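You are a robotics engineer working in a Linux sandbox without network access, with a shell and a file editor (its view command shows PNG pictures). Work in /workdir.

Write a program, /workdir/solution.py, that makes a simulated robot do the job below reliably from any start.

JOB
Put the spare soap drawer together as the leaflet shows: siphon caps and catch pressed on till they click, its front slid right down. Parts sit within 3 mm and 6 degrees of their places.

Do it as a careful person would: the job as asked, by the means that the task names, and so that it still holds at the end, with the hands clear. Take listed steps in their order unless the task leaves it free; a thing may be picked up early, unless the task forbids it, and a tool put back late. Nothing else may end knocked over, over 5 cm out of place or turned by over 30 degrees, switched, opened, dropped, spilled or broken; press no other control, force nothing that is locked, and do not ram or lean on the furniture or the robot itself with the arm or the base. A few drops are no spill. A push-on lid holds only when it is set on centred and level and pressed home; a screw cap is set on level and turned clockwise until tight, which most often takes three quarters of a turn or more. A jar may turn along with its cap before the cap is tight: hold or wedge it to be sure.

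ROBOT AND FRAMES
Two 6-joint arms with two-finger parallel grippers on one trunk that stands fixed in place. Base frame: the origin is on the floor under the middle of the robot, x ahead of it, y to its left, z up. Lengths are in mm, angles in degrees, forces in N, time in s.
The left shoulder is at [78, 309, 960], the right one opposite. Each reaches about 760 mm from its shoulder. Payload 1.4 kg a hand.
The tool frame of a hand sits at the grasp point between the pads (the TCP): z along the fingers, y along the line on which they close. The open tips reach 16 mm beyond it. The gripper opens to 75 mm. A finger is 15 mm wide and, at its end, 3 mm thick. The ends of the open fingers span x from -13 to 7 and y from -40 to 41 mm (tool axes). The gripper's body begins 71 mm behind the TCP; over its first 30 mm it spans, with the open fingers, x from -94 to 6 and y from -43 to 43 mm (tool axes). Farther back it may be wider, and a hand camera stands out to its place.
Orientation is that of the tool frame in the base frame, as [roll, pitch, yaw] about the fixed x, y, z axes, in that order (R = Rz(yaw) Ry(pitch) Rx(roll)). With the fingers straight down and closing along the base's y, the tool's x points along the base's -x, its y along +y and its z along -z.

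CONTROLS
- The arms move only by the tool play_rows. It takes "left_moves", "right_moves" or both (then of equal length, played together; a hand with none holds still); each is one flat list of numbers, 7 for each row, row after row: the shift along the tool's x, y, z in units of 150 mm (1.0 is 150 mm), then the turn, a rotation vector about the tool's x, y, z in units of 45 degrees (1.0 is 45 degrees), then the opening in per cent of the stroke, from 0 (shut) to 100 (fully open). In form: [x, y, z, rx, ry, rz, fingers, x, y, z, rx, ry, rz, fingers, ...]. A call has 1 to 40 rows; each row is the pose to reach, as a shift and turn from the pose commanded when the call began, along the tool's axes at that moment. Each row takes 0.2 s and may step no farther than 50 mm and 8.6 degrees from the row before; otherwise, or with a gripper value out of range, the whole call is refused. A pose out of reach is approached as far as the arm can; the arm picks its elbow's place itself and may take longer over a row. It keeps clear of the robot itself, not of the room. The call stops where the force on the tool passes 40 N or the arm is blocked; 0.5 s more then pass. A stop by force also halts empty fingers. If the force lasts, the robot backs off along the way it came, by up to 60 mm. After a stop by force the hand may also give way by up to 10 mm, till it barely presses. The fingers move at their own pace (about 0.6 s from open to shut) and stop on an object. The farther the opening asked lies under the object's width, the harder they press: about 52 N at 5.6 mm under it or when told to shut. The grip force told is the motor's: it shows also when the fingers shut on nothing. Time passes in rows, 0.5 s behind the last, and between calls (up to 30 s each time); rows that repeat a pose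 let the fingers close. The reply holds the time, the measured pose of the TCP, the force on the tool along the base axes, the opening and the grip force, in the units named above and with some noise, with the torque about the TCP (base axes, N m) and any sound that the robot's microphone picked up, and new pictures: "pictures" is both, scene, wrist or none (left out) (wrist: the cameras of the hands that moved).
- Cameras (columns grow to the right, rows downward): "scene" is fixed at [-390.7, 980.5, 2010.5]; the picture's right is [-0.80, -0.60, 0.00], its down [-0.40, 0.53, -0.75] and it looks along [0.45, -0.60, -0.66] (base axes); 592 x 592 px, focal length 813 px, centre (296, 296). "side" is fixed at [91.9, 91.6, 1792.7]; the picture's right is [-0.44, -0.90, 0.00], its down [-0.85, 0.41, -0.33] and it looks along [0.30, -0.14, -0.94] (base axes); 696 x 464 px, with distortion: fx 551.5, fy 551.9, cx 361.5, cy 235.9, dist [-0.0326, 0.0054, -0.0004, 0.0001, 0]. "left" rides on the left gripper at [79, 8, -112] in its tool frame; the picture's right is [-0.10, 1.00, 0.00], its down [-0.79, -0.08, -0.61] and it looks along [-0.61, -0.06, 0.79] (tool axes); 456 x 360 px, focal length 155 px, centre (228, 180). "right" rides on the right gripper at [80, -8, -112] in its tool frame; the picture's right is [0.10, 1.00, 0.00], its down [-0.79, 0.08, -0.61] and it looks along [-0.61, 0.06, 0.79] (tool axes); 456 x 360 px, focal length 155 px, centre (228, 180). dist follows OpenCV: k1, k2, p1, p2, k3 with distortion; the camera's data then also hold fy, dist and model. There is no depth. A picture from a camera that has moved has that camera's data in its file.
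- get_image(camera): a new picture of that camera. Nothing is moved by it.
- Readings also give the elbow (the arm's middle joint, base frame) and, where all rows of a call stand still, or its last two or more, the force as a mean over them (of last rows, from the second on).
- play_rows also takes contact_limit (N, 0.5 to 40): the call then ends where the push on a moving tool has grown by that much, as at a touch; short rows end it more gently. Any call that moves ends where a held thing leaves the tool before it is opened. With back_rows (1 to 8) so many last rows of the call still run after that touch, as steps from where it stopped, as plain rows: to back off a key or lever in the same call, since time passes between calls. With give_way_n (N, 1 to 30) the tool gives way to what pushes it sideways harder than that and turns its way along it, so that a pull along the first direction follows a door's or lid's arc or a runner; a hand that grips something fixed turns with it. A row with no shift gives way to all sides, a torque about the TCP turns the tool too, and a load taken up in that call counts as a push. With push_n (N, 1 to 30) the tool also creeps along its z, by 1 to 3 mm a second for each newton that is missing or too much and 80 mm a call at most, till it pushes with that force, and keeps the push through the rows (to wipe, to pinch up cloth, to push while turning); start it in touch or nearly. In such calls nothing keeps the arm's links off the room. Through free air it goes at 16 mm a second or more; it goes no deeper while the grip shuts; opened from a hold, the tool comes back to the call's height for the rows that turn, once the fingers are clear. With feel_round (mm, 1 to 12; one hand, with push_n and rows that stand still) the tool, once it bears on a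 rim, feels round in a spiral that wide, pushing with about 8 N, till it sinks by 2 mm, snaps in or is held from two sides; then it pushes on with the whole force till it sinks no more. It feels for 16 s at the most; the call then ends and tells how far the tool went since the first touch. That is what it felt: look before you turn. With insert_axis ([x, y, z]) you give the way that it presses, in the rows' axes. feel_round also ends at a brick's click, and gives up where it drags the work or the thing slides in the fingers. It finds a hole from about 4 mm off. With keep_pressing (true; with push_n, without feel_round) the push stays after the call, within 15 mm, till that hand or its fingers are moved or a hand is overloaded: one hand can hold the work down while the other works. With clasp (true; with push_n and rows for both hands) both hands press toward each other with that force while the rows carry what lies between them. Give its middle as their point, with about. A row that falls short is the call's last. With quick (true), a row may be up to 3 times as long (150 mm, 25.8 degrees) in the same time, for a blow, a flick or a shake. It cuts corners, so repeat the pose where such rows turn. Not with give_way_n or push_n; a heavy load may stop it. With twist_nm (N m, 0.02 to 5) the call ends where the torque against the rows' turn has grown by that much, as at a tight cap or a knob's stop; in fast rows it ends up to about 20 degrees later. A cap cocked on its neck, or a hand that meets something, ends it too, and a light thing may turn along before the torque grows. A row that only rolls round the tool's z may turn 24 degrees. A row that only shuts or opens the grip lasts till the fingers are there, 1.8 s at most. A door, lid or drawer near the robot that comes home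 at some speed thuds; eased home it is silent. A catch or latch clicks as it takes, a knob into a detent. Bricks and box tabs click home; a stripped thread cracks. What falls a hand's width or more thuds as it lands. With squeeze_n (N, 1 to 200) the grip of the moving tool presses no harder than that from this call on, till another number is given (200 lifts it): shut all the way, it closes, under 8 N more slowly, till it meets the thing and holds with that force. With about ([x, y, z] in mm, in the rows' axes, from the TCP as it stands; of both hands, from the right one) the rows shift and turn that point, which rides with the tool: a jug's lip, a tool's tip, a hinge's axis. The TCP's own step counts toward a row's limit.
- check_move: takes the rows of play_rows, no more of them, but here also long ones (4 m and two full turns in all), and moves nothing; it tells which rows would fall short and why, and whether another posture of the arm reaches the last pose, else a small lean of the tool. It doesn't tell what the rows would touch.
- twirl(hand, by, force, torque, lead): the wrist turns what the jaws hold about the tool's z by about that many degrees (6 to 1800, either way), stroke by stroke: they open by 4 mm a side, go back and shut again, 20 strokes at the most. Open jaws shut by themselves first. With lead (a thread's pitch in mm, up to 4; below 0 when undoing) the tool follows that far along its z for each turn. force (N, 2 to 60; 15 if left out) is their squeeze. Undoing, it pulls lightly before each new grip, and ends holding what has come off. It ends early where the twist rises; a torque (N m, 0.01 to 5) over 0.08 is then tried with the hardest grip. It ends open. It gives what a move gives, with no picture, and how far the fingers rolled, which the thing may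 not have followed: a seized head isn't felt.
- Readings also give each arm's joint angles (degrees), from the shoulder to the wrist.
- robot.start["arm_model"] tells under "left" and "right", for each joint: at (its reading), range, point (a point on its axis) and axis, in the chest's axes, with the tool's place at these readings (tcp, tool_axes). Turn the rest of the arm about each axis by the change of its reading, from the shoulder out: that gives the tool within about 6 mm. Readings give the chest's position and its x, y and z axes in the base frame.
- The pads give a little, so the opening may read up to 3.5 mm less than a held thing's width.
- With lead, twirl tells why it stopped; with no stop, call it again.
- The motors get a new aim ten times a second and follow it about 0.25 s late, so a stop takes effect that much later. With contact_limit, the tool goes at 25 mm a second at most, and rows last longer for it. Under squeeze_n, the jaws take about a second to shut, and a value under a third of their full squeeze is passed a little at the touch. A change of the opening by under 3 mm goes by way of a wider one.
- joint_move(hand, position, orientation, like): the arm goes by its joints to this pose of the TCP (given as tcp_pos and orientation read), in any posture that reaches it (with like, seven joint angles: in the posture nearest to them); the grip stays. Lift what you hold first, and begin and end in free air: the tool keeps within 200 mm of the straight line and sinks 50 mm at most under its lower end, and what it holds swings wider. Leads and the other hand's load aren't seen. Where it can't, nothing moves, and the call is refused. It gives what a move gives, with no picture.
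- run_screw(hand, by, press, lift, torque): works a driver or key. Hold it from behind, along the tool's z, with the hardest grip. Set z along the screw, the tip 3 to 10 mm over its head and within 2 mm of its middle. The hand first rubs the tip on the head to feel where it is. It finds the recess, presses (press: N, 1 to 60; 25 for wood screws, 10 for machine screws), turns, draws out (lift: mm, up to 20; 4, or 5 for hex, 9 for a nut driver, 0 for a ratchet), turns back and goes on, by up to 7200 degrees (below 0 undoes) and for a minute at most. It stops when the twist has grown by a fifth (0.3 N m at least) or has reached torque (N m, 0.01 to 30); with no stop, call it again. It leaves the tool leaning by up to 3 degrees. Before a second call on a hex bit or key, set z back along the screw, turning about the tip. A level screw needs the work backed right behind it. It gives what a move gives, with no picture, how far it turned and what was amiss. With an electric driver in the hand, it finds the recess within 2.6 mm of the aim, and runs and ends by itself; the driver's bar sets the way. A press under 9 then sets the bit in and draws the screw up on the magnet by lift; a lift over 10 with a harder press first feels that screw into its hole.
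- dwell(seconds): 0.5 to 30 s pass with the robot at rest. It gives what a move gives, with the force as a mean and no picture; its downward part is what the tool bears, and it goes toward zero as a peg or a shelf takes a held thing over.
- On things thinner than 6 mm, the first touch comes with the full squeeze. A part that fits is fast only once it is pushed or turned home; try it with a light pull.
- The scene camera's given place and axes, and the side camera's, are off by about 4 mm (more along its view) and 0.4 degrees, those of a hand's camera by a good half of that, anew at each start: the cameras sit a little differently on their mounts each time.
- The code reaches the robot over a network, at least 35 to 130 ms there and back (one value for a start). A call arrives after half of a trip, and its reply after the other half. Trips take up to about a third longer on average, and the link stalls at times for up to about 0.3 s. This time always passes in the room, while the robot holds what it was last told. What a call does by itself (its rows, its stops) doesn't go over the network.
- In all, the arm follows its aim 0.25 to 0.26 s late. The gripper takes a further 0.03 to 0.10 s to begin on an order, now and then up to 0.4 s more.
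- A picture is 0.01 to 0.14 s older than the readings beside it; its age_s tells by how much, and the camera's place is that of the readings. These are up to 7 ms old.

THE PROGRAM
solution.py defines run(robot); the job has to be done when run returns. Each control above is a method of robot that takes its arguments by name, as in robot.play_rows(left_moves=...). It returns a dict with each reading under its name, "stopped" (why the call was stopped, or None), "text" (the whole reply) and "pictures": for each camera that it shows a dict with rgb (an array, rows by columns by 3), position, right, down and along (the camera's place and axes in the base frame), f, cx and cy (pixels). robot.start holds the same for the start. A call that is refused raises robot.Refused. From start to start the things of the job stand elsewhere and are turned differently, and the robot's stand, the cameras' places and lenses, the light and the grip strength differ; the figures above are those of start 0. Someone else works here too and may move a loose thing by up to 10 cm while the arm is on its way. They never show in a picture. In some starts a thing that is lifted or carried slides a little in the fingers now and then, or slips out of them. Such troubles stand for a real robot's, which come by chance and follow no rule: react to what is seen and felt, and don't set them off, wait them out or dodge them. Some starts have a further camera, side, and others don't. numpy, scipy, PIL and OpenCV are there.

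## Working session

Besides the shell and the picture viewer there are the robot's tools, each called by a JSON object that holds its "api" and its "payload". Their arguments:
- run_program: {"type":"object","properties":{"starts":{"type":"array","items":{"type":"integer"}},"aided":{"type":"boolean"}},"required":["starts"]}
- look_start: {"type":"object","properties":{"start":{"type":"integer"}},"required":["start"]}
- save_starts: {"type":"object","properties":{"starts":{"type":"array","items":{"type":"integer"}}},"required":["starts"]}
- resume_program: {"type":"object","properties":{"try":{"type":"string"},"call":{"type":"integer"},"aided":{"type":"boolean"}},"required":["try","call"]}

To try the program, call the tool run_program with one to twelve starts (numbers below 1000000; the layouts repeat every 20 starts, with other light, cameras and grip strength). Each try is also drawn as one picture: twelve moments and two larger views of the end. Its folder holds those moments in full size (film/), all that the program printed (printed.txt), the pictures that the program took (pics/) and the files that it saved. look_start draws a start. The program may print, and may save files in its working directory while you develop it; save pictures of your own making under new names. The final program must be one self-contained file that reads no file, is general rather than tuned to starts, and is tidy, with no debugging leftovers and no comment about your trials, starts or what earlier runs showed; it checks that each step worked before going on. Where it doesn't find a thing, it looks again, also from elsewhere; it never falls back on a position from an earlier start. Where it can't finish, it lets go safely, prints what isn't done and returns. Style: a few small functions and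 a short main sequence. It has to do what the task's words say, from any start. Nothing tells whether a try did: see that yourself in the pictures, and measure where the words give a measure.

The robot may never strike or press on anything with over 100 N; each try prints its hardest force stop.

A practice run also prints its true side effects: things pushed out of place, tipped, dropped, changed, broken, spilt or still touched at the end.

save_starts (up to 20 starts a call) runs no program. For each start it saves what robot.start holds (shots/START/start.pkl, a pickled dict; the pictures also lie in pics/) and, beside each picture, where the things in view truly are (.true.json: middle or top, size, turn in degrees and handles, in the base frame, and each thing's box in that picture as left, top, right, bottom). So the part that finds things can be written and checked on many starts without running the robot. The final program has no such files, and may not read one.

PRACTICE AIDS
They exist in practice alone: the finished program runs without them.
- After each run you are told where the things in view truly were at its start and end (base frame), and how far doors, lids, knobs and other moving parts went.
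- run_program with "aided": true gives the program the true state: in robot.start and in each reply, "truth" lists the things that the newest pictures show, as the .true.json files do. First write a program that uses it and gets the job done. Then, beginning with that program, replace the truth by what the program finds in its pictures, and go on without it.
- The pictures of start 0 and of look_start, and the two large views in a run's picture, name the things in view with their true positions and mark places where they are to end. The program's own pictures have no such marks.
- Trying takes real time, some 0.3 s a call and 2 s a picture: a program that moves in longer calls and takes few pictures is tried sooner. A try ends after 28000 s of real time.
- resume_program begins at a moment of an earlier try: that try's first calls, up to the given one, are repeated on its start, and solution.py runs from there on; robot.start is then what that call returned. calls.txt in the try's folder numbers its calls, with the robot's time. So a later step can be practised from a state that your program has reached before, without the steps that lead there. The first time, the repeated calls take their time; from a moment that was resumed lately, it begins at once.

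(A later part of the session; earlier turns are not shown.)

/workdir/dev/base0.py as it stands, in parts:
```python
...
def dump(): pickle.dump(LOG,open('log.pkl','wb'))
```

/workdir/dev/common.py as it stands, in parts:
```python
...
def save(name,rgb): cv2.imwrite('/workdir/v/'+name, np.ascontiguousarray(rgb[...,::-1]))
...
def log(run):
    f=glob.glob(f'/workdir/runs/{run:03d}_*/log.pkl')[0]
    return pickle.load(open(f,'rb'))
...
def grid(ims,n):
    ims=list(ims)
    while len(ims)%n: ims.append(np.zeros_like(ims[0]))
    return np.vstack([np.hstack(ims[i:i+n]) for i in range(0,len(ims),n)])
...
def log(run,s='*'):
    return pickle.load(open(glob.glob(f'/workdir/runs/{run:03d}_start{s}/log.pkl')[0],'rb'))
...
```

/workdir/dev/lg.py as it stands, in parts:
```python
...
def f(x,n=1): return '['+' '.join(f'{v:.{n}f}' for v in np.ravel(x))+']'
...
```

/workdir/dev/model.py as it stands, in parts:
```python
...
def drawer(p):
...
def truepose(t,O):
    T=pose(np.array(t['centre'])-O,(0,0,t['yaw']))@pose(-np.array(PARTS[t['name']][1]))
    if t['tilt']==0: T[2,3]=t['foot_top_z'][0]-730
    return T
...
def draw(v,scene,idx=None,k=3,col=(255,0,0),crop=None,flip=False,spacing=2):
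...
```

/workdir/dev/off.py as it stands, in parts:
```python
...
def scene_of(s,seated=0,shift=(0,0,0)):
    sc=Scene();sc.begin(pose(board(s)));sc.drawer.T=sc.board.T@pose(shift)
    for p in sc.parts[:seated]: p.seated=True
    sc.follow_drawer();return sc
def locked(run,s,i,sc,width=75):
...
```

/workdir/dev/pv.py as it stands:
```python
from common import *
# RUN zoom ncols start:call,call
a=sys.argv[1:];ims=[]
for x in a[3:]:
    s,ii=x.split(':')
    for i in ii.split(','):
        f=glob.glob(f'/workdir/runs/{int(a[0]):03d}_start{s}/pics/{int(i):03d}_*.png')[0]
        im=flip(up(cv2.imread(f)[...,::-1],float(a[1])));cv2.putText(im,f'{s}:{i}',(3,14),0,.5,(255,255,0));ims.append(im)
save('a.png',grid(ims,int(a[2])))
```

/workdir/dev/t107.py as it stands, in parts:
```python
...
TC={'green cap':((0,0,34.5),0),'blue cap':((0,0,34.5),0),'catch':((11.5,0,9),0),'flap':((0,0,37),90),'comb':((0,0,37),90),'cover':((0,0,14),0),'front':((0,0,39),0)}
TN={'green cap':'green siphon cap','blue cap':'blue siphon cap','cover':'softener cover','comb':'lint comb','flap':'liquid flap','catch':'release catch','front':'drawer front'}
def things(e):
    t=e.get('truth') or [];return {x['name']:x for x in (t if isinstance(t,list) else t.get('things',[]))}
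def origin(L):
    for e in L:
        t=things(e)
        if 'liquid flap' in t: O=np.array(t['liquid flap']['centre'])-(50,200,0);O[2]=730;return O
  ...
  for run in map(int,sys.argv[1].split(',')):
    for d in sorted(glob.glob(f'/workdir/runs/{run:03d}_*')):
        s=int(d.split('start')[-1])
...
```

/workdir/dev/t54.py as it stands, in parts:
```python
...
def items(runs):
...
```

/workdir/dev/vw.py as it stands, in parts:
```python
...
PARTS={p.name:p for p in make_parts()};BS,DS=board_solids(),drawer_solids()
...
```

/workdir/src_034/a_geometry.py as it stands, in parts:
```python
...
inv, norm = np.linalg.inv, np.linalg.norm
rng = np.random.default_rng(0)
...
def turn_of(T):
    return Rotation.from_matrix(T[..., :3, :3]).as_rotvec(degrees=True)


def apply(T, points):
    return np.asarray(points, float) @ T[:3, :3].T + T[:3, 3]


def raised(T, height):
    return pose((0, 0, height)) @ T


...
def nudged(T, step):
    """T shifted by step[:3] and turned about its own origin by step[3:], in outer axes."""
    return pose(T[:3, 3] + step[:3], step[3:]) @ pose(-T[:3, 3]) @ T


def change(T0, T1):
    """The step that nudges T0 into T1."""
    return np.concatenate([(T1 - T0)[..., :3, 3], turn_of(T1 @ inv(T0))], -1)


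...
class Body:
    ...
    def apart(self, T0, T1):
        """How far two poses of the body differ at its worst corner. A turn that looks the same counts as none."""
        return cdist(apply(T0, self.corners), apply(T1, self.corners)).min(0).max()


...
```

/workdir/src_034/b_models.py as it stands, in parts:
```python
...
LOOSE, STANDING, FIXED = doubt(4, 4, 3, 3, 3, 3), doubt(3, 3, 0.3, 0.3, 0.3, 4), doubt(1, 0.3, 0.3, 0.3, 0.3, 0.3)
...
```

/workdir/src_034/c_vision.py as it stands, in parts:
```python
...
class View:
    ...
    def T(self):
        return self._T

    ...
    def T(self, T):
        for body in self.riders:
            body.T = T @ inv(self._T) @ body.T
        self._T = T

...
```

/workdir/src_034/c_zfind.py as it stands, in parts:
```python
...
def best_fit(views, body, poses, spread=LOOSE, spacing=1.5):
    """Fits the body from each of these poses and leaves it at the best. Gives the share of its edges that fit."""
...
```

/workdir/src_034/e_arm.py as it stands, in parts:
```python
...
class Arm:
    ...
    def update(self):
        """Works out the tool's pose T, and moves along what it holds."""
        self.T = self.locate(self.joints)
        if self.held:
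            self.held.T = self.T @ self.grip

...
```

View /workdir/v/a.png

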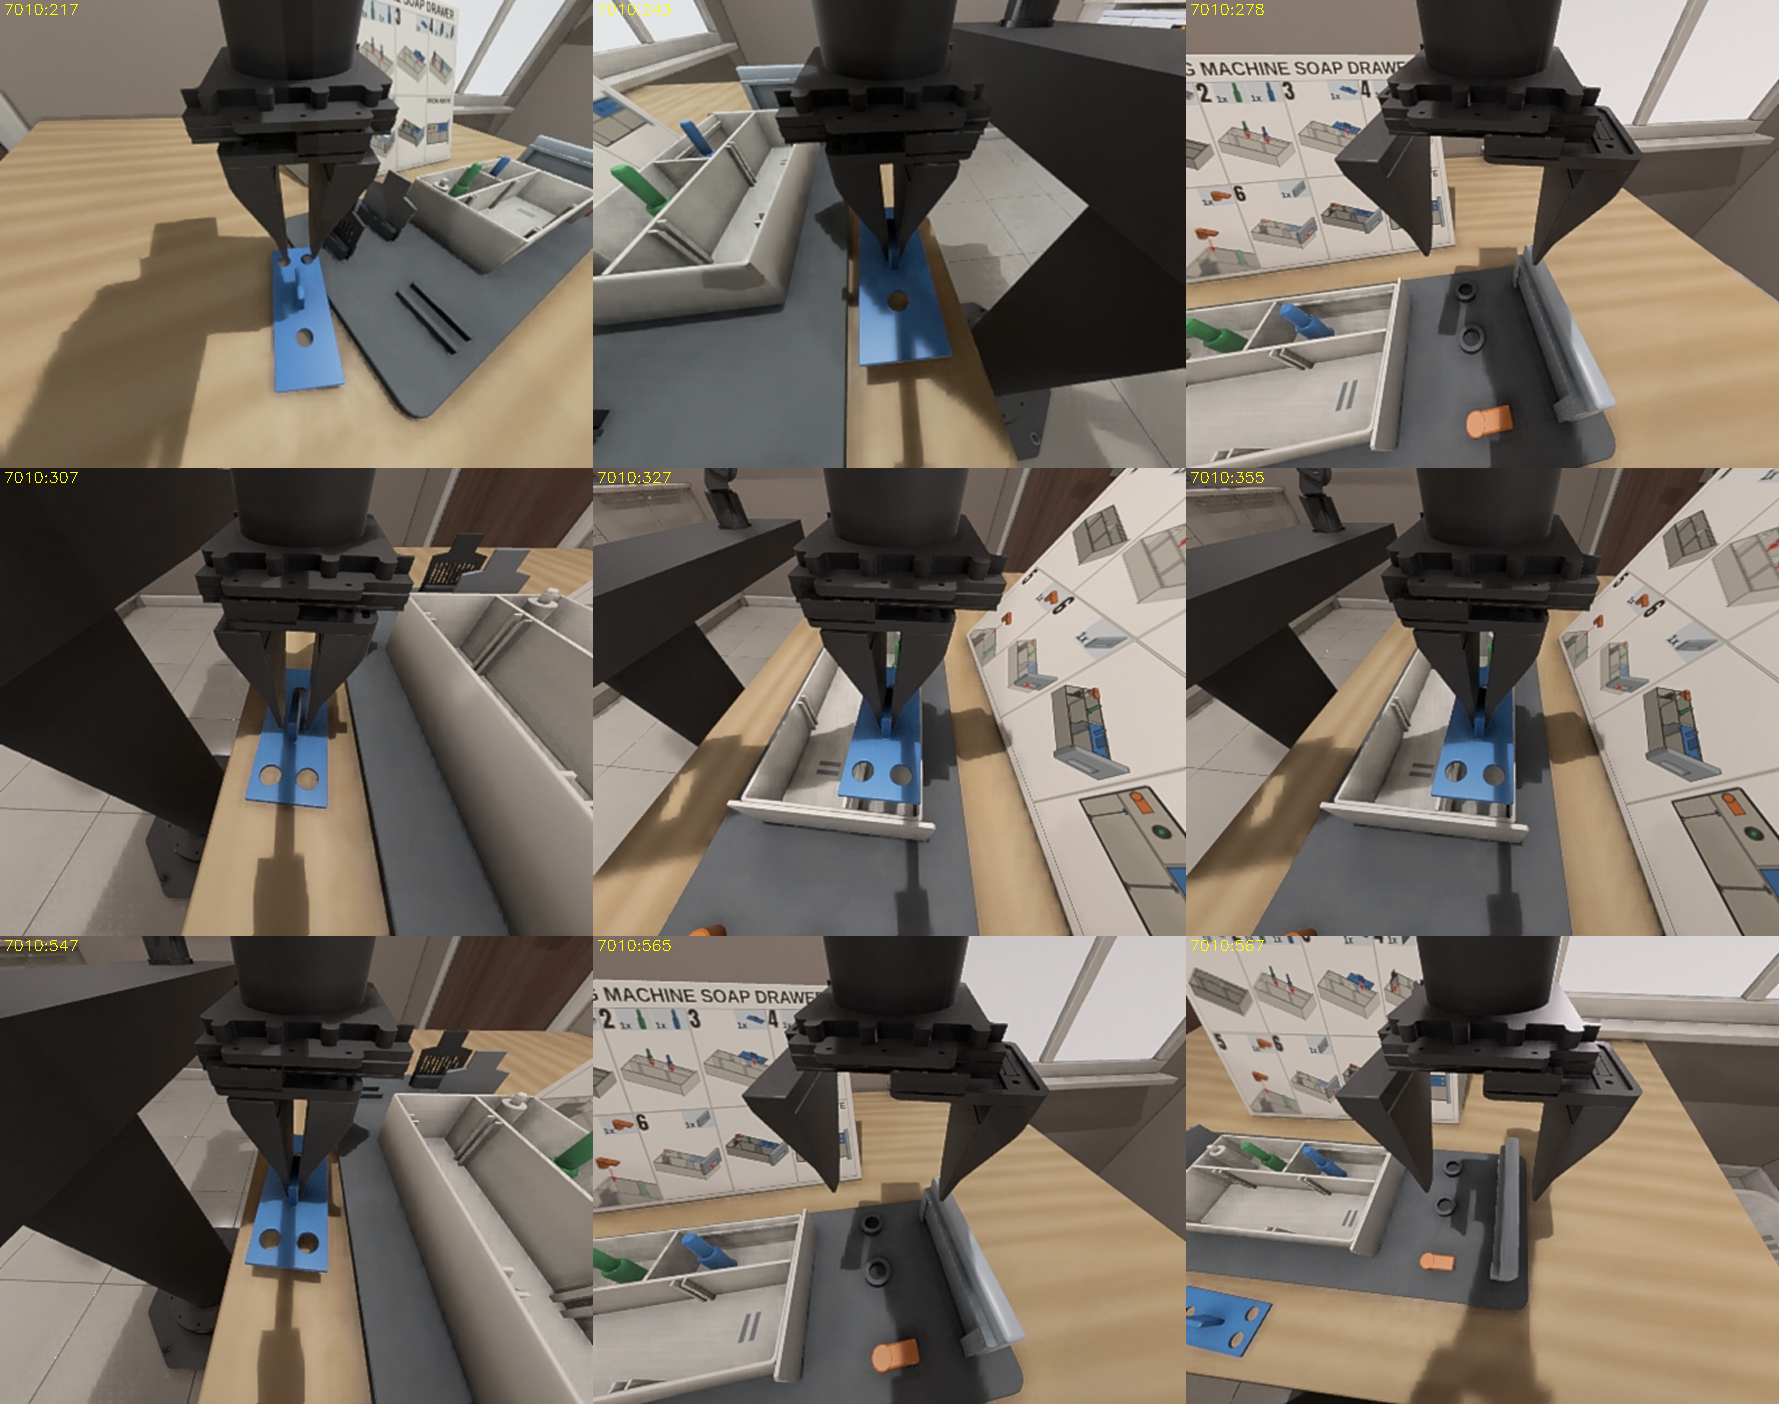

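```bash
cd /workdir/dev; cat > t136.py <<'E'
from off import *
sc=scene_of(7010,2,(1,.6,0));p=sc.parts[2];ims=[]
for i in (320,327,355,389,418,451,479,507,521):
    p.T=T=raised(sc.drawer.T@p.seat,35 if i>320 else 55);v=locked(34,7010,i,sc,5)
    sh=best_fit([v],p,[nudged(T,rng.normal(size=6)*[2,2,3,1,1,1]) for _ in range(6)],LOOSE,1);H=v.riders[0].T
    print(i,v.shares,'%.2f'%sh,change(sc.drawer.T@p.seat,p.T),'grip',(inv(p.T)@H)[:3,3],(inv(p.T)@H)[:3,2],(inv(p.T)@H)[:3,1])
    if i in(320,327,389): ims+=[draw(v,b,4,(228,170,150,150)) for b in ([],[p,sc.drawer])]
save('a.png',grid(ims[::2]+ims[1::2],3))
E
python t136.py; sed -n 255,330p ../runs/034_start7010/calls.txt | awk '{printf "%s %s %s; ",$1,$2,substr($4,1,4)}'
```

```text
320 [0.9  0.92] 0.88 [-0.81 -0.05 53.68 -1.02 -0.1  -0.49] grip [ 9.07  0.17 24.2 ] [-0.08 -0.02 -1.  ] [ 0.01 -1.    0.02]
327 [0.9  0.94] 0.87 [-1.35 -0.04 30.88 -0.97  1.12  0.21] grip [ 9.58  0.29 26.27] [-0.08  0.01 -1.  ] [-0.   -1.   -0.01]
355 [0.91 0.94] 0.86 [-1.32  0.84 32.34  0.03  1.09  0.06] grip [ 9.6   0.28 26.37] [-0.07  0.01 -1.  ] [ 0.   -1.   -0.01]
389 [0.91 0.93] 0.86 [-0.15  1.82 32.97  0.17 -0.35 -0.07] grip [ 9.27  0.32 25.27] [-0.07 -0.01 -1.  ] [ 0.   -1.    0.01]
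418 [0.93 0.96] 0.87 [-1.07  1.09 32.79  0.08  0.58  0.08] grip [ 9.44  0.29 26.04] [-0.07  0.   -1.  ] [ 0. -1. -0.]
451 [0.92 0.93] 0.87 [-1.75  0.14 33.54  0.2  -0.11 -0.23] grip [ 9.02  0.16 24.81] [-0.07 -0.01 -1.  ] [ 0.01 -1.    0.01]
479 [0.91 0.91] 0.83 [ 1.84  0.79 33.89 -0.1  -0.43  0.1 ] grip [ 9.15  0.15 24.5 ] [-0.07 -0.01 -1.  ] [ 0.01 -1.    0.01]
507 [0.91 0.93] 0.81 [ 0.26  2.14 37.07 -0.36 -1.73 -0.5 ] grip [ 8.42 -0.06 22.61] [-0.07 -0.03 -1.  ] [ 0.01 -1.    0.03]
521 [0.91 0.93] 0.86 [-1.51 -1.35 33.47  0.02 -0.04  0.36] grip [ 9.11  0.13 25.05] [-0.07 -0.   -1.  ] [ 0. -1.  0.]
255 390.9 play; 256 391.4 chec; 257 395.6 play; 258 397.0 play; 259 397.1 get_; 260 398.9 play; 261 400.2 play; 262 401.6 play; 263 403.0 play; 264 404.4 play; 265 405.8 play; 266 407.2 play; 267 407.3 get_; 268 408.9 play; 269 410.3 play; 270 411.7 play; 271 413.1 play; 272 414.5 play; 273 415.9 play; 274 417.7 play; 275 419.9 play; 276 421.9 play; 277 424.7 play; 278 425.6 play; 279 425.8 get_; 280 427.3 play; 281 428.7 play; 282 430.1 play; 283 431.5 play; 284 432.9 play; 285 434.3 play; 286 434.3 get_; 287 435.8 play; 288 437.2 play; 289 438.6 play; 290 440.1 play; 291 441.5 play; 292 442.9 play; 293 444.3 play; 294 445.7 play; 295 447.1 play; 296 448.5 play; 297 449.9 play; 298 451.3 play; 299 452.7 play; 300 454.1 play; 301 455.5 play; 302 456.9 play; 303 458.2 play; 304 459.6 play; 305 461.0 play; 306 462.6 play; 307 464.0 play; 308 465.6 play; 309 468.5 play; 310 469.9 play; 311 471.3 play; 312 471.3 get_; 313 472.9 play; 314 474.3 play; 315 475.7 play; 316 477.1 play; 317 478.5 play; 318 479.9 play; 319 481.2 play; 320 482.6 play; 321 484.0 play; 322 485.4 play; 323 486.8 play; 324 488.2 play; 325 489.6 play; 326 491.0 play; 327 492.4 play; 328 493.8 play; 329 495.1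 play; 330 496.5 play; 
```

View /workdir/v/a.png

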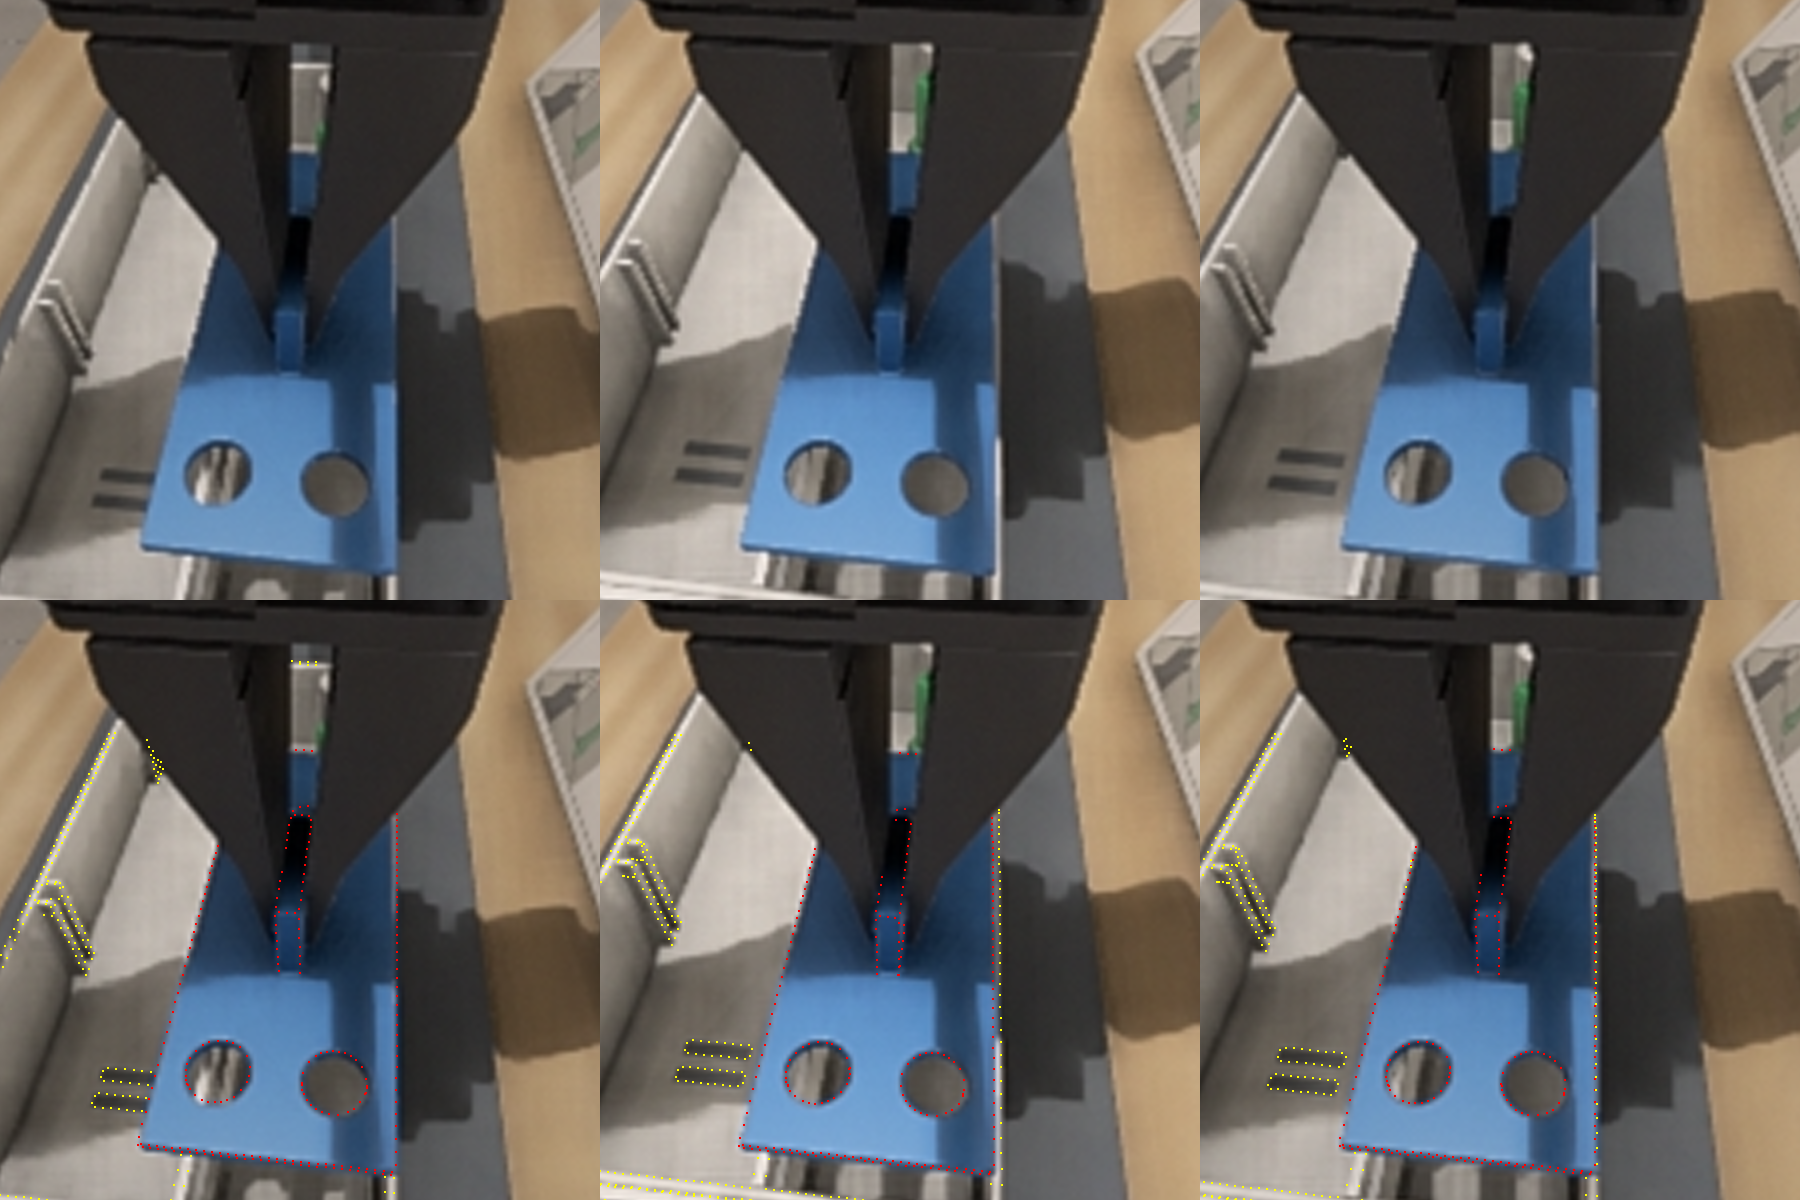

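```bash
cd /workdir/dev; cat > t137.py <<'E'
from vw import *
from lg import f
from t107 import things,origin,TN,TC
import pickle
R=[]
for run in (27,28,29,30,31,32,33,35):
  for d in sorted(glob.glob(f'/workdir/runs/{run:03d}_*')):
    s=int(d.split('start')[-1])
    try: L=log(run,s)
    except Exception: continue
    O=origin(L);last={}
    for e in L: last.update(things(e))
    for i,e in enumerate(L):
        if e['kind']=='stop':
            name=e['held'];g=max(j for j in range(i) if L[j]['kind']=='grip');r=L[g+1];t=things(r).get(TN[name])
            if not t: continue
            B=r['poses'][0][1];err=apply(r['pT'],TC[name][0])-B[:3,3]-(np.array(t['centre'])-O)
            P=[(x['T'][2,3]-e['T'][2,3]+e['left'],x['force'][2],[w for w in('snap','click','thud') if w in x['text']]) for x in L[g:i] if x['kind']=='play']
            R.append(dict(run=run,s=s,i=i,name=name,left=e['left'],err=err,P=P,tilt=t['tilt'],end=last[TN[name]],gap=e['gap'],texts=[x['text'] for x in L[g:i+12] if x['kind']=='play' and 'heard' in x['text']]))
pickle.dump(R,open('stops.pkl','wb'))
C=[r for r in R if r['name']=='cover']
print(f(sorted(r['left'] for r in C)));print(f(sorted(r['left']-r['err'][2] for r in C)))
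for r in C:
    if 1.5<r['left']<12: print(r['run'],r['s'],r['i'],'%.1f true %.1f'%(r['left'],r['left']-r['err'][2]),'min %.1f F %.0f'%(min(p[0] for p in r['P']),max(p[1] for p in r['P'])),r['tilt'])
import collections
print(collections.Counter((r['name'],t[t.index('heard'):][:50]) for r in R for t in r['texts']))
print([(r['run'],r['s'],r['end']['centre'][2],r['end']['foot_top_z'],r['end']['tilt']) for r in R if r['name']=='catch' and r['left']<4 and (r['end']['centre'][2]!=794 or r['end']['tilt']>1)])
print(collections.Counter((r['end']['centre'][2],*r['end']['foot_top_z'],r['end']['tilt']) for r in R if r['name']=='catch' and r['left']<4))
E
python t137.py
```

```text
[-2.1 -1.7 -1.6 -1.6 -1.5 -1.5 -1.4 -1.4 -1.4 -1.4 -1.3 -1.3 -1.2 -1.2 -1.2 -1.2 -1.1 -1.1 -1.1 -1.1 -1.1 -1.1 -1.0 -0.9 -0.9 -0.8 -0.7 -0.7 -0.7 -0.7 -0.7 -0.7 -0.6 -0.6 -0.6 -0.5 -0.5 -0.5 -0.4 -0.4 -0.4 -0.3 -0.2 -0.1 -0.1 -0.1 -0.0 -0.0 -0.0 0.0 0.1 0.1 0.1 0.2 0.2 0.4 0.5 0.7 0.7 0.9 1.1 1.6 4.1 6.0 6.8 6.9 7.0 7.1 7.2 7.3 7.3 7.6 7.9 8.0 8.0 8.1 8.6 8.9 9.1 9.1 9.2 9.5 9.6 9.6 9.9 28.5 28.6 28.8 28.8 29.4 29.5 29.8 30.0 30.7 31.0]
[-3.5 -1.4 -1.1 -1.0 -1.0 -0.9 -0.9 -0.8 -0.8 -0.8 -0.7 -0.7 -0.6 -0.6 -0.5 -0.5 -0.4 -0.4 -0.4 -0.4 -0.4 -0.3 -0.3 -0.3 -0.3 -0.2 -0.2 -0.2 -0.2 -0.1 -0.1 -0.1 -0.1 -0.0 -0.0 0.0 0.1 0.1 0.1 0.1 0.2 0.2 0.2 0.3 0.4 0.4 0.5 0.5 0.6 0.6 0.7 0.7 0.8 0.8 0.8 0.8 0.9 0.9 1.0 1.2 2.9 3.3 4.0 6.9 7.0 7.2 7.7 7.8 8.0 8.0 8.1 8.1 8.2 8.2 8.5 8.6 9.0 9.1 9.1 9.1 9.2 9.3 9.4 9.7 10.0 28.9 29.3 29.5 29.6 29.6 29.6 30.2 30.6 31.1 31.9]
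27 3003 326 8.9 true 9.1 min 6.9 F 10 0
27 3007 331 9.2 true 9.1 min 7.2 F 11 1
27 3009 270 7.3 true 8.5 min 4.0 F 12 0
27 3009 303 6.0 true 6.9 min 3.8 F 11 0
27 3016 332 9.6 true 9.4 min 7.8 F 11 3
28 5012 275 9.5 true 9.2 min 6.9 F 12 0
28 5014 271 9.1 true 8.1 min 7.3 F 11 1
28 5014 303 7.3 true 7.2 min 5.3 F 12 0
28 5014 341 6.9 true 8.0 min 4.7 F 12 1
28 5014 382 4.1 true 3.3 min 1.8 F 12 0
28 5014 421 7.6 true 7.8 min 5.8 F 12 1
28 5016 345 9.6 true 10.0 min 7.5 F 10 1
28 5023 308 9.1 true 9.3 min 7.0 F 11 1
29 6007 322 7.2 true 8.6 min 5.3 F 11 0
29 6016 314 7.9 true 9.1 min 6.1 F 11 1
32 6210 305 9.9 true 9.7 min 8.7 F 11 1
32 6210 338 1.6 true 1.0 min -0.9 F 11 1
32 6215 265 8.0 true 8.1 min 6.7 F 11 0
33 6304 277 6.8 true 7.0 min 4.6 F 12 1
33 6304 309 8.6 true 9.0 min 5.5 F 12 1
33 6314 281 7.0 true 7.7 min 5.0 F 11 0
33 6314 311 7.1 true 8.2 min 4.8 F 10 0
33 6319 292 8.1 true 8.0 min 5.1 F 10 1
35 7002 282 8.0 true 8.2 min 6.4 F 10 2
Counter({('catch', 'heard: snap'): 68, ('green cap', 'heard: snap'): 62, ('blue cap', 'heard: snap'): 62, ('catch', 'heard: pop'): 1})
[(33, 6314, 806.0, [797.0, 815.0], 0)]
Counter({(794.0, 785.0, 803.0, 0): 75, (806.0, 797.0, 815.0, 0): 1})
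```

```bash
cd /workdir/dev; cat > t138.py <<'E'
from vw import *
import collections,re
C=collections.Counter()
for d in sorted(glob.glob(f'/workdir/runs/0[123]*_*')):
    run=int(d.split('/')[-1][:3]);s=int(d.split('start')[-1])
    if run<17: continue
    try: L=log(run,s)
    except Exception: continue
    for i,e in enumerate(L):
        t=e.get('text') or e.get('what') or ''
        if 'heard' in t:
            h=t[t.index('heard'):][:60];C[h]+=1
            if h.strip() not in('heard: snap',): print(run,s,i,e.get('held'),h)
print(C)
E
python t138.py; awk '{printf "%s %s %s; ",$1,$2,substr($4,1,4)}' <(sed -n 470,500p ../runs/034_start7003/calls.txt)
```

```text
17 1019 767 catch heard: pop
28 5023 617 None heard: pop
Counter({'heard: snap': 266, 'heard: pop': 2})
470 685.8 play; 471 687.2 play; 472 688.6 play; 473 689.9 play; 474 691.3 play; 475 692.7 play; 476 694.1 play; 477 695.4 play; 478 696.8 play; 479 698.2 play; 480 699.6 play; 481 700.9 play; 482 702.1 play; 483 703.9 play; 484 705.6 play; 485 707.2 play; 486 707.3 get_; 487 711.4 play; 488 712.3 play; 489 712.5 chec; 490 715.5 play; 491 716.5 play; 492 716.6 get_; 493 718.3 play; 494 719.6 play; 495 721.0 play; 496 722.4 play; 497 723.8 play; 498 725.1 play; 499 726.5 play; 500 726.6 get_; 
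```

```bash
cd /workdir/dev; python - <<'E'
from vw import *
from lg import f
from t107 import things
for run,s,a,b in ((28,5023,590,625),(17,1019,752,772)):
    L=log(run,s)
    for j in range(a,b):
        e=L[j]
        if e['kind']=='play': print(j,f(e['T'][:3,3]),f(turn_of(e['T']@inv(L[a+6]['T']))),f(e['force'],0),f(e['lag']),e['width'],e['text'][e['text'].index('heard'):] if 'heard' in e['text'] else '')
        else: print(j,e['kind'],things(e).get('release catch',''),e.get('left',''),f(e['T'][:3,:3],2) if e['kind']=='stop' else '')
    last={}
    for e in L: last.update(things(e))
    print(last['release catch'])
E
python pv.py 34 2 2 7003:516,534
```

```text
590 grip   
591 refit {'name': 'release catch', 'centre': [375.0, 180.0, 834.0], 'size': [41.0, 18.0, 18.0], 'yaw': -90.0, 'tilt': 0, 'foot_top_z': [825.0, 843.0]}  
592 [373.0 177.5 838.0] [0.2 0.2 -0.8] [2 -0 -1] [-0.3 -0.7 0.6 -0.6 -0.2 -0.1] 39.9 
593 [371.9 178.3 834.8] [-0.0 0.0 -0.6] [2 -0 -0] [-0.4 -0.4 0.3 -0.4 -0.2 0.0] 39.9 
594 [372.3 178.7 831.2] [0.0 -0.2 -0.4] [-1 -1 1] [-0.5 0.7 -0.0 -0.1 -0.2 0.0] 39.9 
595 [371.3 180.3 826.0] [0.3 0.6 -0.0] [-4 0 -0] [-0.3 0.3 0.0 -0.4 -0.3 -0.1] 39.9 
596 [373.8 179.7 821.8] [-0.0 -0.0 -0.0] [1 -1 0] [-0.2 0.4 0.1 -0.0 -0.2 -0.2] 39.9 
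597 [372.8 179.1 819.8] [0.0 -0.0 -0.1] [-0 0 1] [-0.2 0.5 -0.1 0.0 -0.2 -0.3] 39.9 
598 [370.6 179.3 818.2] [0.2 0.3 -0.1] [-2 0 -1] [-0.3 0.8 -0.4 0.0 -0.3 -0.5] 39.9 
599 [370.0 180.5 816.0] [0.3 0.7 -0.3] [-1 1 1] [-0.2 0.6 -0.6 -0.2 -0.3 -0.3] 39.9 
600 [372.3 179.8 815.2] [0.3 0.5 -0.3] [-2 0 0] [-0.2 0.2 -0.3 -0.3 -0.4 -0.3] 39.9 
601 settle   
602 look {'name': 'release catch', 'centre': [373.0, 183.0, 808.0], 'size': [41.0, 18.0, 18.0], 'yaw': -89.0, 'tilt': 0, 'foot_top_z': [799.0, 817.0]}  
603 grip   
604 refit {'name': 'release catch', 'centre': [373.0, 183.0, 808.0], 'size': [41.0, 18.0, 18.0], 'yaw': -89.0, 'tilt': 0, 'foot_top_z': [799.0, 817.0]}  
605 [376.4 178.0 815.7] [-0.0 -0.5 -0.3] [1 0 -1] [-0.2 -0.7 0.1 0.2 -0.4 -0.6] 39.9 
606 [375.2 179.1 816.6] [-0.1 -0.3 -0.7] [2 -0 -0] [-0.1 -0.6 0.3 0.3 -0.4 -0.4] 39.9 
607 [371.7 179.4 815.9] [0.1 0.2 -0.8] [2 -1 -0] [-0.1 -0.5 0.0 0.3 -0.4 -0.4] 39.9 
608 settle   
609 [369.9 179.9 812.9] [0.1 0.7 -0.8] [-1 2 0] [-0.1 0.4 -0.1 -0.1 -0.3 -0.4] 39.9 
610 [370.8 180.1 811.1] [0.1 0.6 -0.8] [-1 1 1] [0.0 0.5 -0.0 -0.4 -0.2 -0.3] 39.9 
611 [371.0 179.6 810.2] [0.1 0.5 -0.8] [-2 1 3] [0.0 0.7 0.1 -0.9 -0.1 -0.3] 39.9 
612 [371.0 179.5 809.9] [0.1 0.5 -0.8] [-2 1 4] [0.0 1.0 0.3 -1.6 -0.1 -0.3] 39.9 
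613 [373.7 178.3 808.1] [0.0 -0.2 -0.8] [-1 1 2] [-0.1 1.3 0.4 -1.4 -0.2 -0.4] 39.9 
614 [373.2 178.5 801.6] [-0.1 0.1 -0.8] [-0 -0 2] [-0.1 0.7 0.3 -0.7 -0.0 -0.4] 39.9 heard: snap
615 [372.3 178.4 802.3] [-0.1 0.3 -0.8] [-1 1 -0] [-0.0 0.1 0.0 -0.3 0.1 -0.0] 39.9 
616 stop  -0.19457470087479578 [-1.00 -0.01 -0.07 -0.01 1.00 -0.00 0.07 -0.00 -1.00]
617 [373.3 177.0 802.8] [-0.4 -0.0 -0.8] [-0 0 -1] [-0.1 0.2 0.0 -0.0 0.2 -0.1] 53.0 heard: pop
618 [377.9 176.7 817.3] [-0.0 0.9 -0.7] [-0 0 -2] [-0.3 -0.8 -0.3 0.1 -0.0 -0.4] 53.0 
619 [373.8 176.8 839.4] [0.3 1.9 -0.8] [-3 0 -1] [-0.2 -0.8 -0.6 0.3 0.1 -0.1] 53.0 
620 look {'name': 'release catch', 'centre': [372.0, 183.0, 794.0], 'size': [41.0, 18.0, 18.0], 'yaw': -89.0, 'tilt': 0, 'foot_top_z': [785.0, 803.0]}  
621 refit {'name': 'release catch', 'centre': [372.0, 183.0, 794.0], 'size': [41.0, 18.0, 18.0], 'yaw': -89.0, 'tilt': 0, 'foot_top_z': [785.0, 803.0]}  
622 seated   
623 [261.8 429.4 961.0] [3.6 -13.5 23.7] [1 -1 -1] [-0.6 0.1 0.1 0.1 -0.4 -0.5] 53.0 
624 [261.3 429.9 961.0] [3.7 -13.3 23.8] [1 1 0] [-0.5 0.1 0.2 0.1 -0.5 -0.5] 53.0 
{'name': 'release catch', 'centre': [372.0, 183.0, 794.0], 'size': [41.0, 18.0, 18.0], 'yaw': -89.0, 'tilt': 0, 'foot_top_z': [785.0, 803.0]}
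752 [424.2 47.5 819.8] [0.2 -0.4 0.2] [1 0 -0] [-0.0 -0.5 1.0 -0.7 0.0 -0.2] 17.1 
753 [422.4 44.9 814.3] [-0.3 0.2 0.2] [-4 -4 0] [0.0 0.2 0.3 -0.4 0.0 -0.0] 17.1 
754 [423.7 46.9 817.3] [-0.1 0.0 0.3] [-5 -6 0] [-0.0 -0.2 1.2 -1.0 0.0 0.2] 17.1 
755 settle   
756 [425.3 47.0 814.6] [0.2 -0.2 -0.2] [6 6 1] [0.1 -0.9 1.8 -1.0 0.0 -0.0] 17.1 
757 [423.5 46.3 807.0] [0.0 0.0 -0.1] [3 4 -0] [0.1 -1.1 1.1 -0.3 0.0 -0.1] 17.1 
758 [422.6 47.0 805.2] [0.0 -0.0 -0.0] [2 2 1] [0.0 -1.0 1.2 -0.5 0.0 -0.2] 17.1 
759 [422.8 47.3 803.4] [0.2 -0.1 -0.0] [2 4 -0] [-0.0 -0.8 1.0 -0.4 0.1 -0.3] 17.1 
760 [423.2 46.9 803.0] [0.2 0.0 0.3] [2 1 2] [-0.0 -0.6 1.1 -0.7 0.2 -0.0] 17.1 
761 [422.8 46.6 802.0] [0.2 -0.1 0.2] [-2 -3 2] [-0.0 0.8 0.5 -0.4 0.3 0.0] 17.1 
762 [423.0 46.6 802.1] [0.1 0.0 0.2] [-2 -2 2] [-0.0 0.9 0.6 -0.7 0.3 0.1] 17.1 
763 [423.1 46.5 801.8] [0.1 0.0 0.2] [-2 -2 2] [-0.0 1.1 0.7 -0.9 0.4 0.2] 17.1 
764 [423.4 45.8 801.6] [0.0 0.1 -0.1] [-3 -4 3] [0.1 1.1 1.0 -1.4 0.4 0.2] 17.1 
765 [423.4 47.2 801.6] [-0.1 0.1 0.0] [1 1 5] [-0.0 0.7 2.1 -2.3 0.4 0.1] 17.1 
766 [423.7 46.8 801.5] [0.0 0.0 -0.0] [3 3 6] [0.0 0.7 2.6 -2.9 0.4 0.1] 17.1 heard: snap
767 [423.5 46.8 802.7] [0.0 0.0 -0.0] [-1 -1 0] [-0.0 0.1 0.1 -0.2 -0.0 -0.0] 17.1 heard: pop
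768 stop  -2.022894966931517 [0.03 -1.00 -0.00 -1.00 -0.03 0.07 -0.07 0.00 -1.00]
769 [423.8 47.3 803.4] [0.1 -0.1 -0.0] [1 1 0] [-0.0 0.2 0.1 -0.1 -0.0 -0.0] 29.9 
770 [424.7 47.3 849.8] [0.2 -0.1 -0.0] [-3 -2 -1] [0.1 -0.2 0.8 -0.5 0.1 0.1] 29.9 
771 look {'name': 'release catch', 'centre': [423.0, 31.0, 794.0], 'size': [41.0, 18.0, 18.0], 'yaw': -90.0, 'tilt': 0, 'foot_top_z': [785.0, 803.0]}  
{'name': 'release catch', 'centre': [423.0, 31.0, 794.0], 'size': [41.0, 18.0, 18.0], 'yaw': -89.0, 'tilt': 0, 'foot_top_z': [785.0, 803.0]}
```

View /workdir/v/a.png

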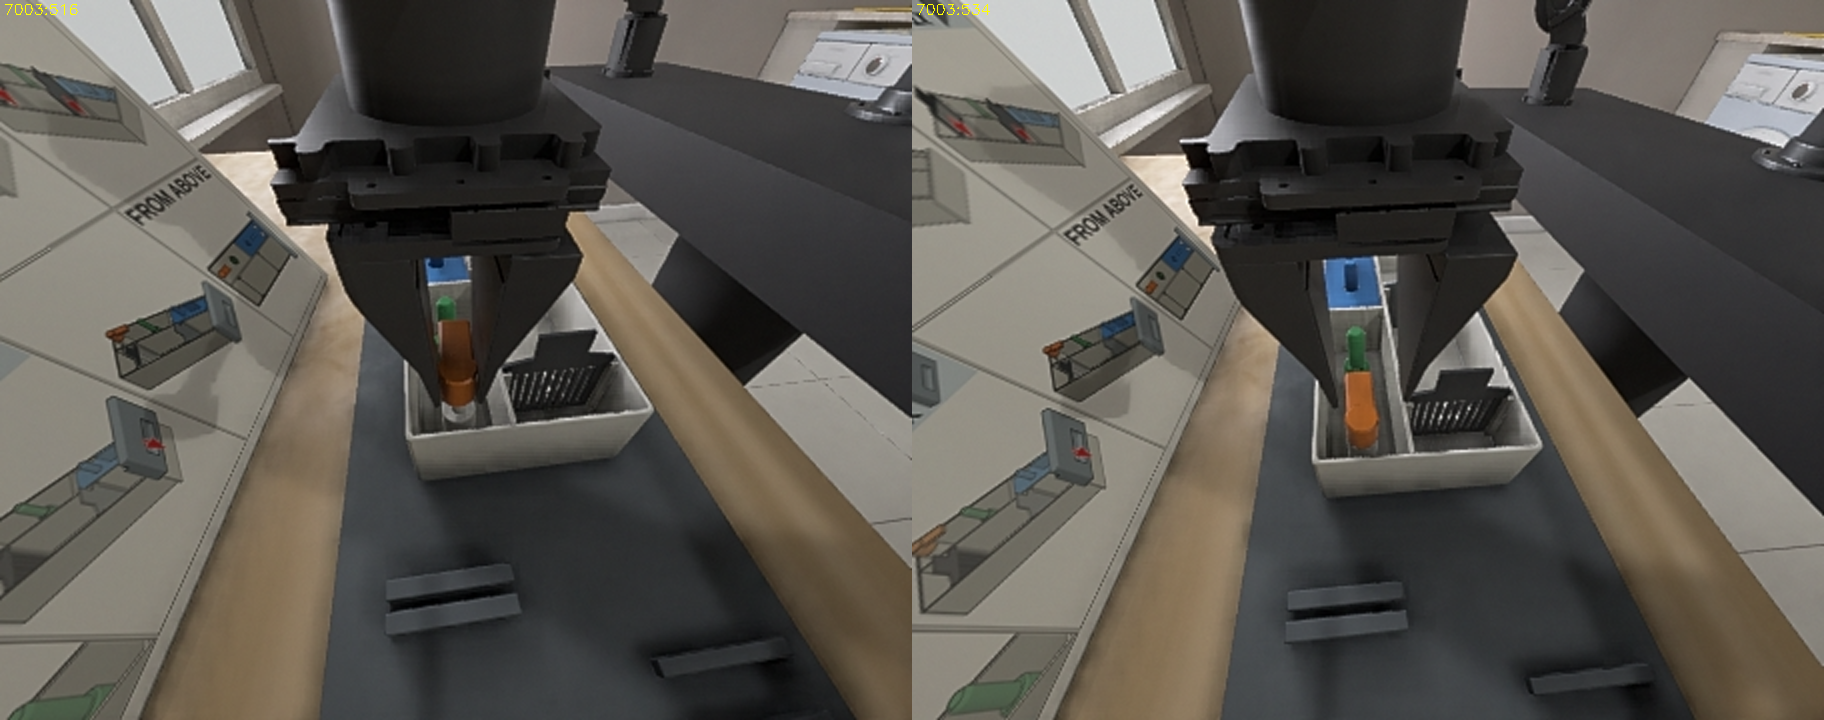

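```bash
cd /workdir/dev; for s in 7010 7002; do tail -22 ../runs/034_start$s/calls.txt | awk '{printf "%s %s %s; ",$1,$2,substr($4,1,4)}'; echo; done; cat t125.py; cat > t139.py <<'E'
from vw import *
from lg import f
import collections
A=collections.defaultdict(list)
for run in (27,28,29,30,31,32,33,35):
  for d in sorted(glob.glob(f'/workdir/runs/{run:03d}_*')):
    s=int(d.split('start')[-1])
    try: L=log(run,s)
    except Exception: continue
    for i,e in enumerate(L):
        if e['kind']=='seated':
            r=L[i-1];p=PARTS[r['part']];seat=r['poses'][1][1]@p.seat
            A[p.name].append((p.apart(seat,r['pT']),r['shares'][0],(apply(r['pT'],p.corners)-apply(seat,p.corners))[:,2].max()))
for n,a in A.items():
    a=np.array(a);print(n,len(a),'apart',f(np.sort(a[:,0])[-5:]),'share',f(np.sort(a[:,1])[:5],2),'up',f(np.sort(a[:,2])[-5:]))
E
python t139.py
```

```text
498 736.4 play; 499 737.8 play; 500 739.2 play; 501 740.6 play; 502 742.0 play; 503 743.4 play; 504 744.7 play; 505 746.0 play; 506 747.7 play; 507 749.5 play; 508 750.9 play; 509 752.5 play; 510 756.5 play; 511 757.5 play; 512 760.4 play; 513 760.5 get_; 514 762.1 play; 515 762.2 get_; 516 764.2 play; 517 764.3 get_; 518 773.6 play; 519 774.6 play; 
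384 565.1 play; 385 568.9 play; 386 570.0 play; 387 570.4 chec; 388 572.9 play; 389 574.3 play; 390 574.4 get_; 391 575.6 play; 392 577.1 play; 393 578.9 play; 394 580.5 play; 395 581.5 play; 396 584.1 play; 397 585.0 play; 398 587.8 play; 399 587.9 get_; 400 589.5 play; 401 589.6 get_; 402 591.6 play; 403 591.7 get_; 404 600.1 play; 405 601.1 play; 
from vw import *
from lg import f
from t107 import things,origin
class R: pass
Arm.reaches=lambda *a:True
def setup(run,s,name='catch',true=False):
    L=log(run,s);r=R();r.start=load(s%20);sc=Scene();arms=[Arm(r,k,sc) for k in('right','left')]
    i=max(i for i,e in enumerate(L) if e['kind']=='find' and e['part']==name);e=L[i]
    a=next(L[j] for j in range(i,0,-1) if L[j]['kind']=='look');P=a['poses'];sc.begin(P[0][1]);sc.drawer.T=P[1][1]
    for p,(n,T) in zip(sc.parts,P[2:9]): p.T=T
    for p in sc.parts:
        if p.name==name: break
        p.seated=True
    sc.follow_drawer();p.T=e['pT']
    return arms,p
def chain(arms,p):
    out=[];O=arms[0].scene.board.T[:3,3]
    for k in range(5):
        try: m,last=plan(arms,p)
        except Trouble: out.append('FAIL');break
        p.T=m.end@inv(m.grasp.T)
        out.append(f"{m.arm.side[0]}{m.cost:.0f} w{m.grasp.width:.0f} tips{apply(m.start,hand_points(30)[0])[:,2].min()-730:.0f} z{f(m.start[:3,2])}"+('' if last else ' >'+f(p.T[:2,3]-O[:2],0)+f(p.T[:3,2])))
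        if last: break
    return ' | '.join(out)
if __name__=='__main__':
  for s in map(int,sys.argv[2].split(',')):
    arms,p=setup(int(sys.argv[1]),s);t=time.time();print(s,f(p.T[:3,3]-arms[0].scene.board.T[:3,3]),f(p.T[:3,2]),chain(arms,p),round(time.time()-t),flush=True)
green cap 62 apart [1.1 1.1 1.2 1.3 1.9] share [0.48 0.50 0.59 0.60 0.62] up [0.4 0.4 0.4 0.4 0.5]
blue cap 62 apart [1.0 1.0 1.1 1.1 1.2] share [0.57 0.58 0.62 0.62 0.65] up [0.3 0.3 0.4 0.4 0.5]
cover 61 apart [1.7 1.8 1.9 2.2 2.8] share [0.66 0.69 0.71 0.72 0.74] up [1.2 1.3 1.3 1.4 2.6]
comb 62 apart [1.0 1.1 1.2 1.2 1.2] share [0.56 0.65 0.69 0.69 0.71] up [0.3 0.3 0.3 0.3 0.4]
flap 62 apart [2.9 2.9 3.0 3.2 3.6] share [0.59 0.64 0.65 0.65 0.66] up [0.4 0.4 0.5 0.5 0.6]
catch 66 apart [1.1 1.2 1.2 1.2 1.3] share [0.48 0.50 0.56 0.57 0.58] up [0.7 0.8 0.9 0.9 1.0]
front 55 apart [2.2 2.2 2.4 2.6 4.0] share [0.67 0.70 0.71 0.77 0.77] up [1.6 1.7 1.8 1.9 3.4]
```

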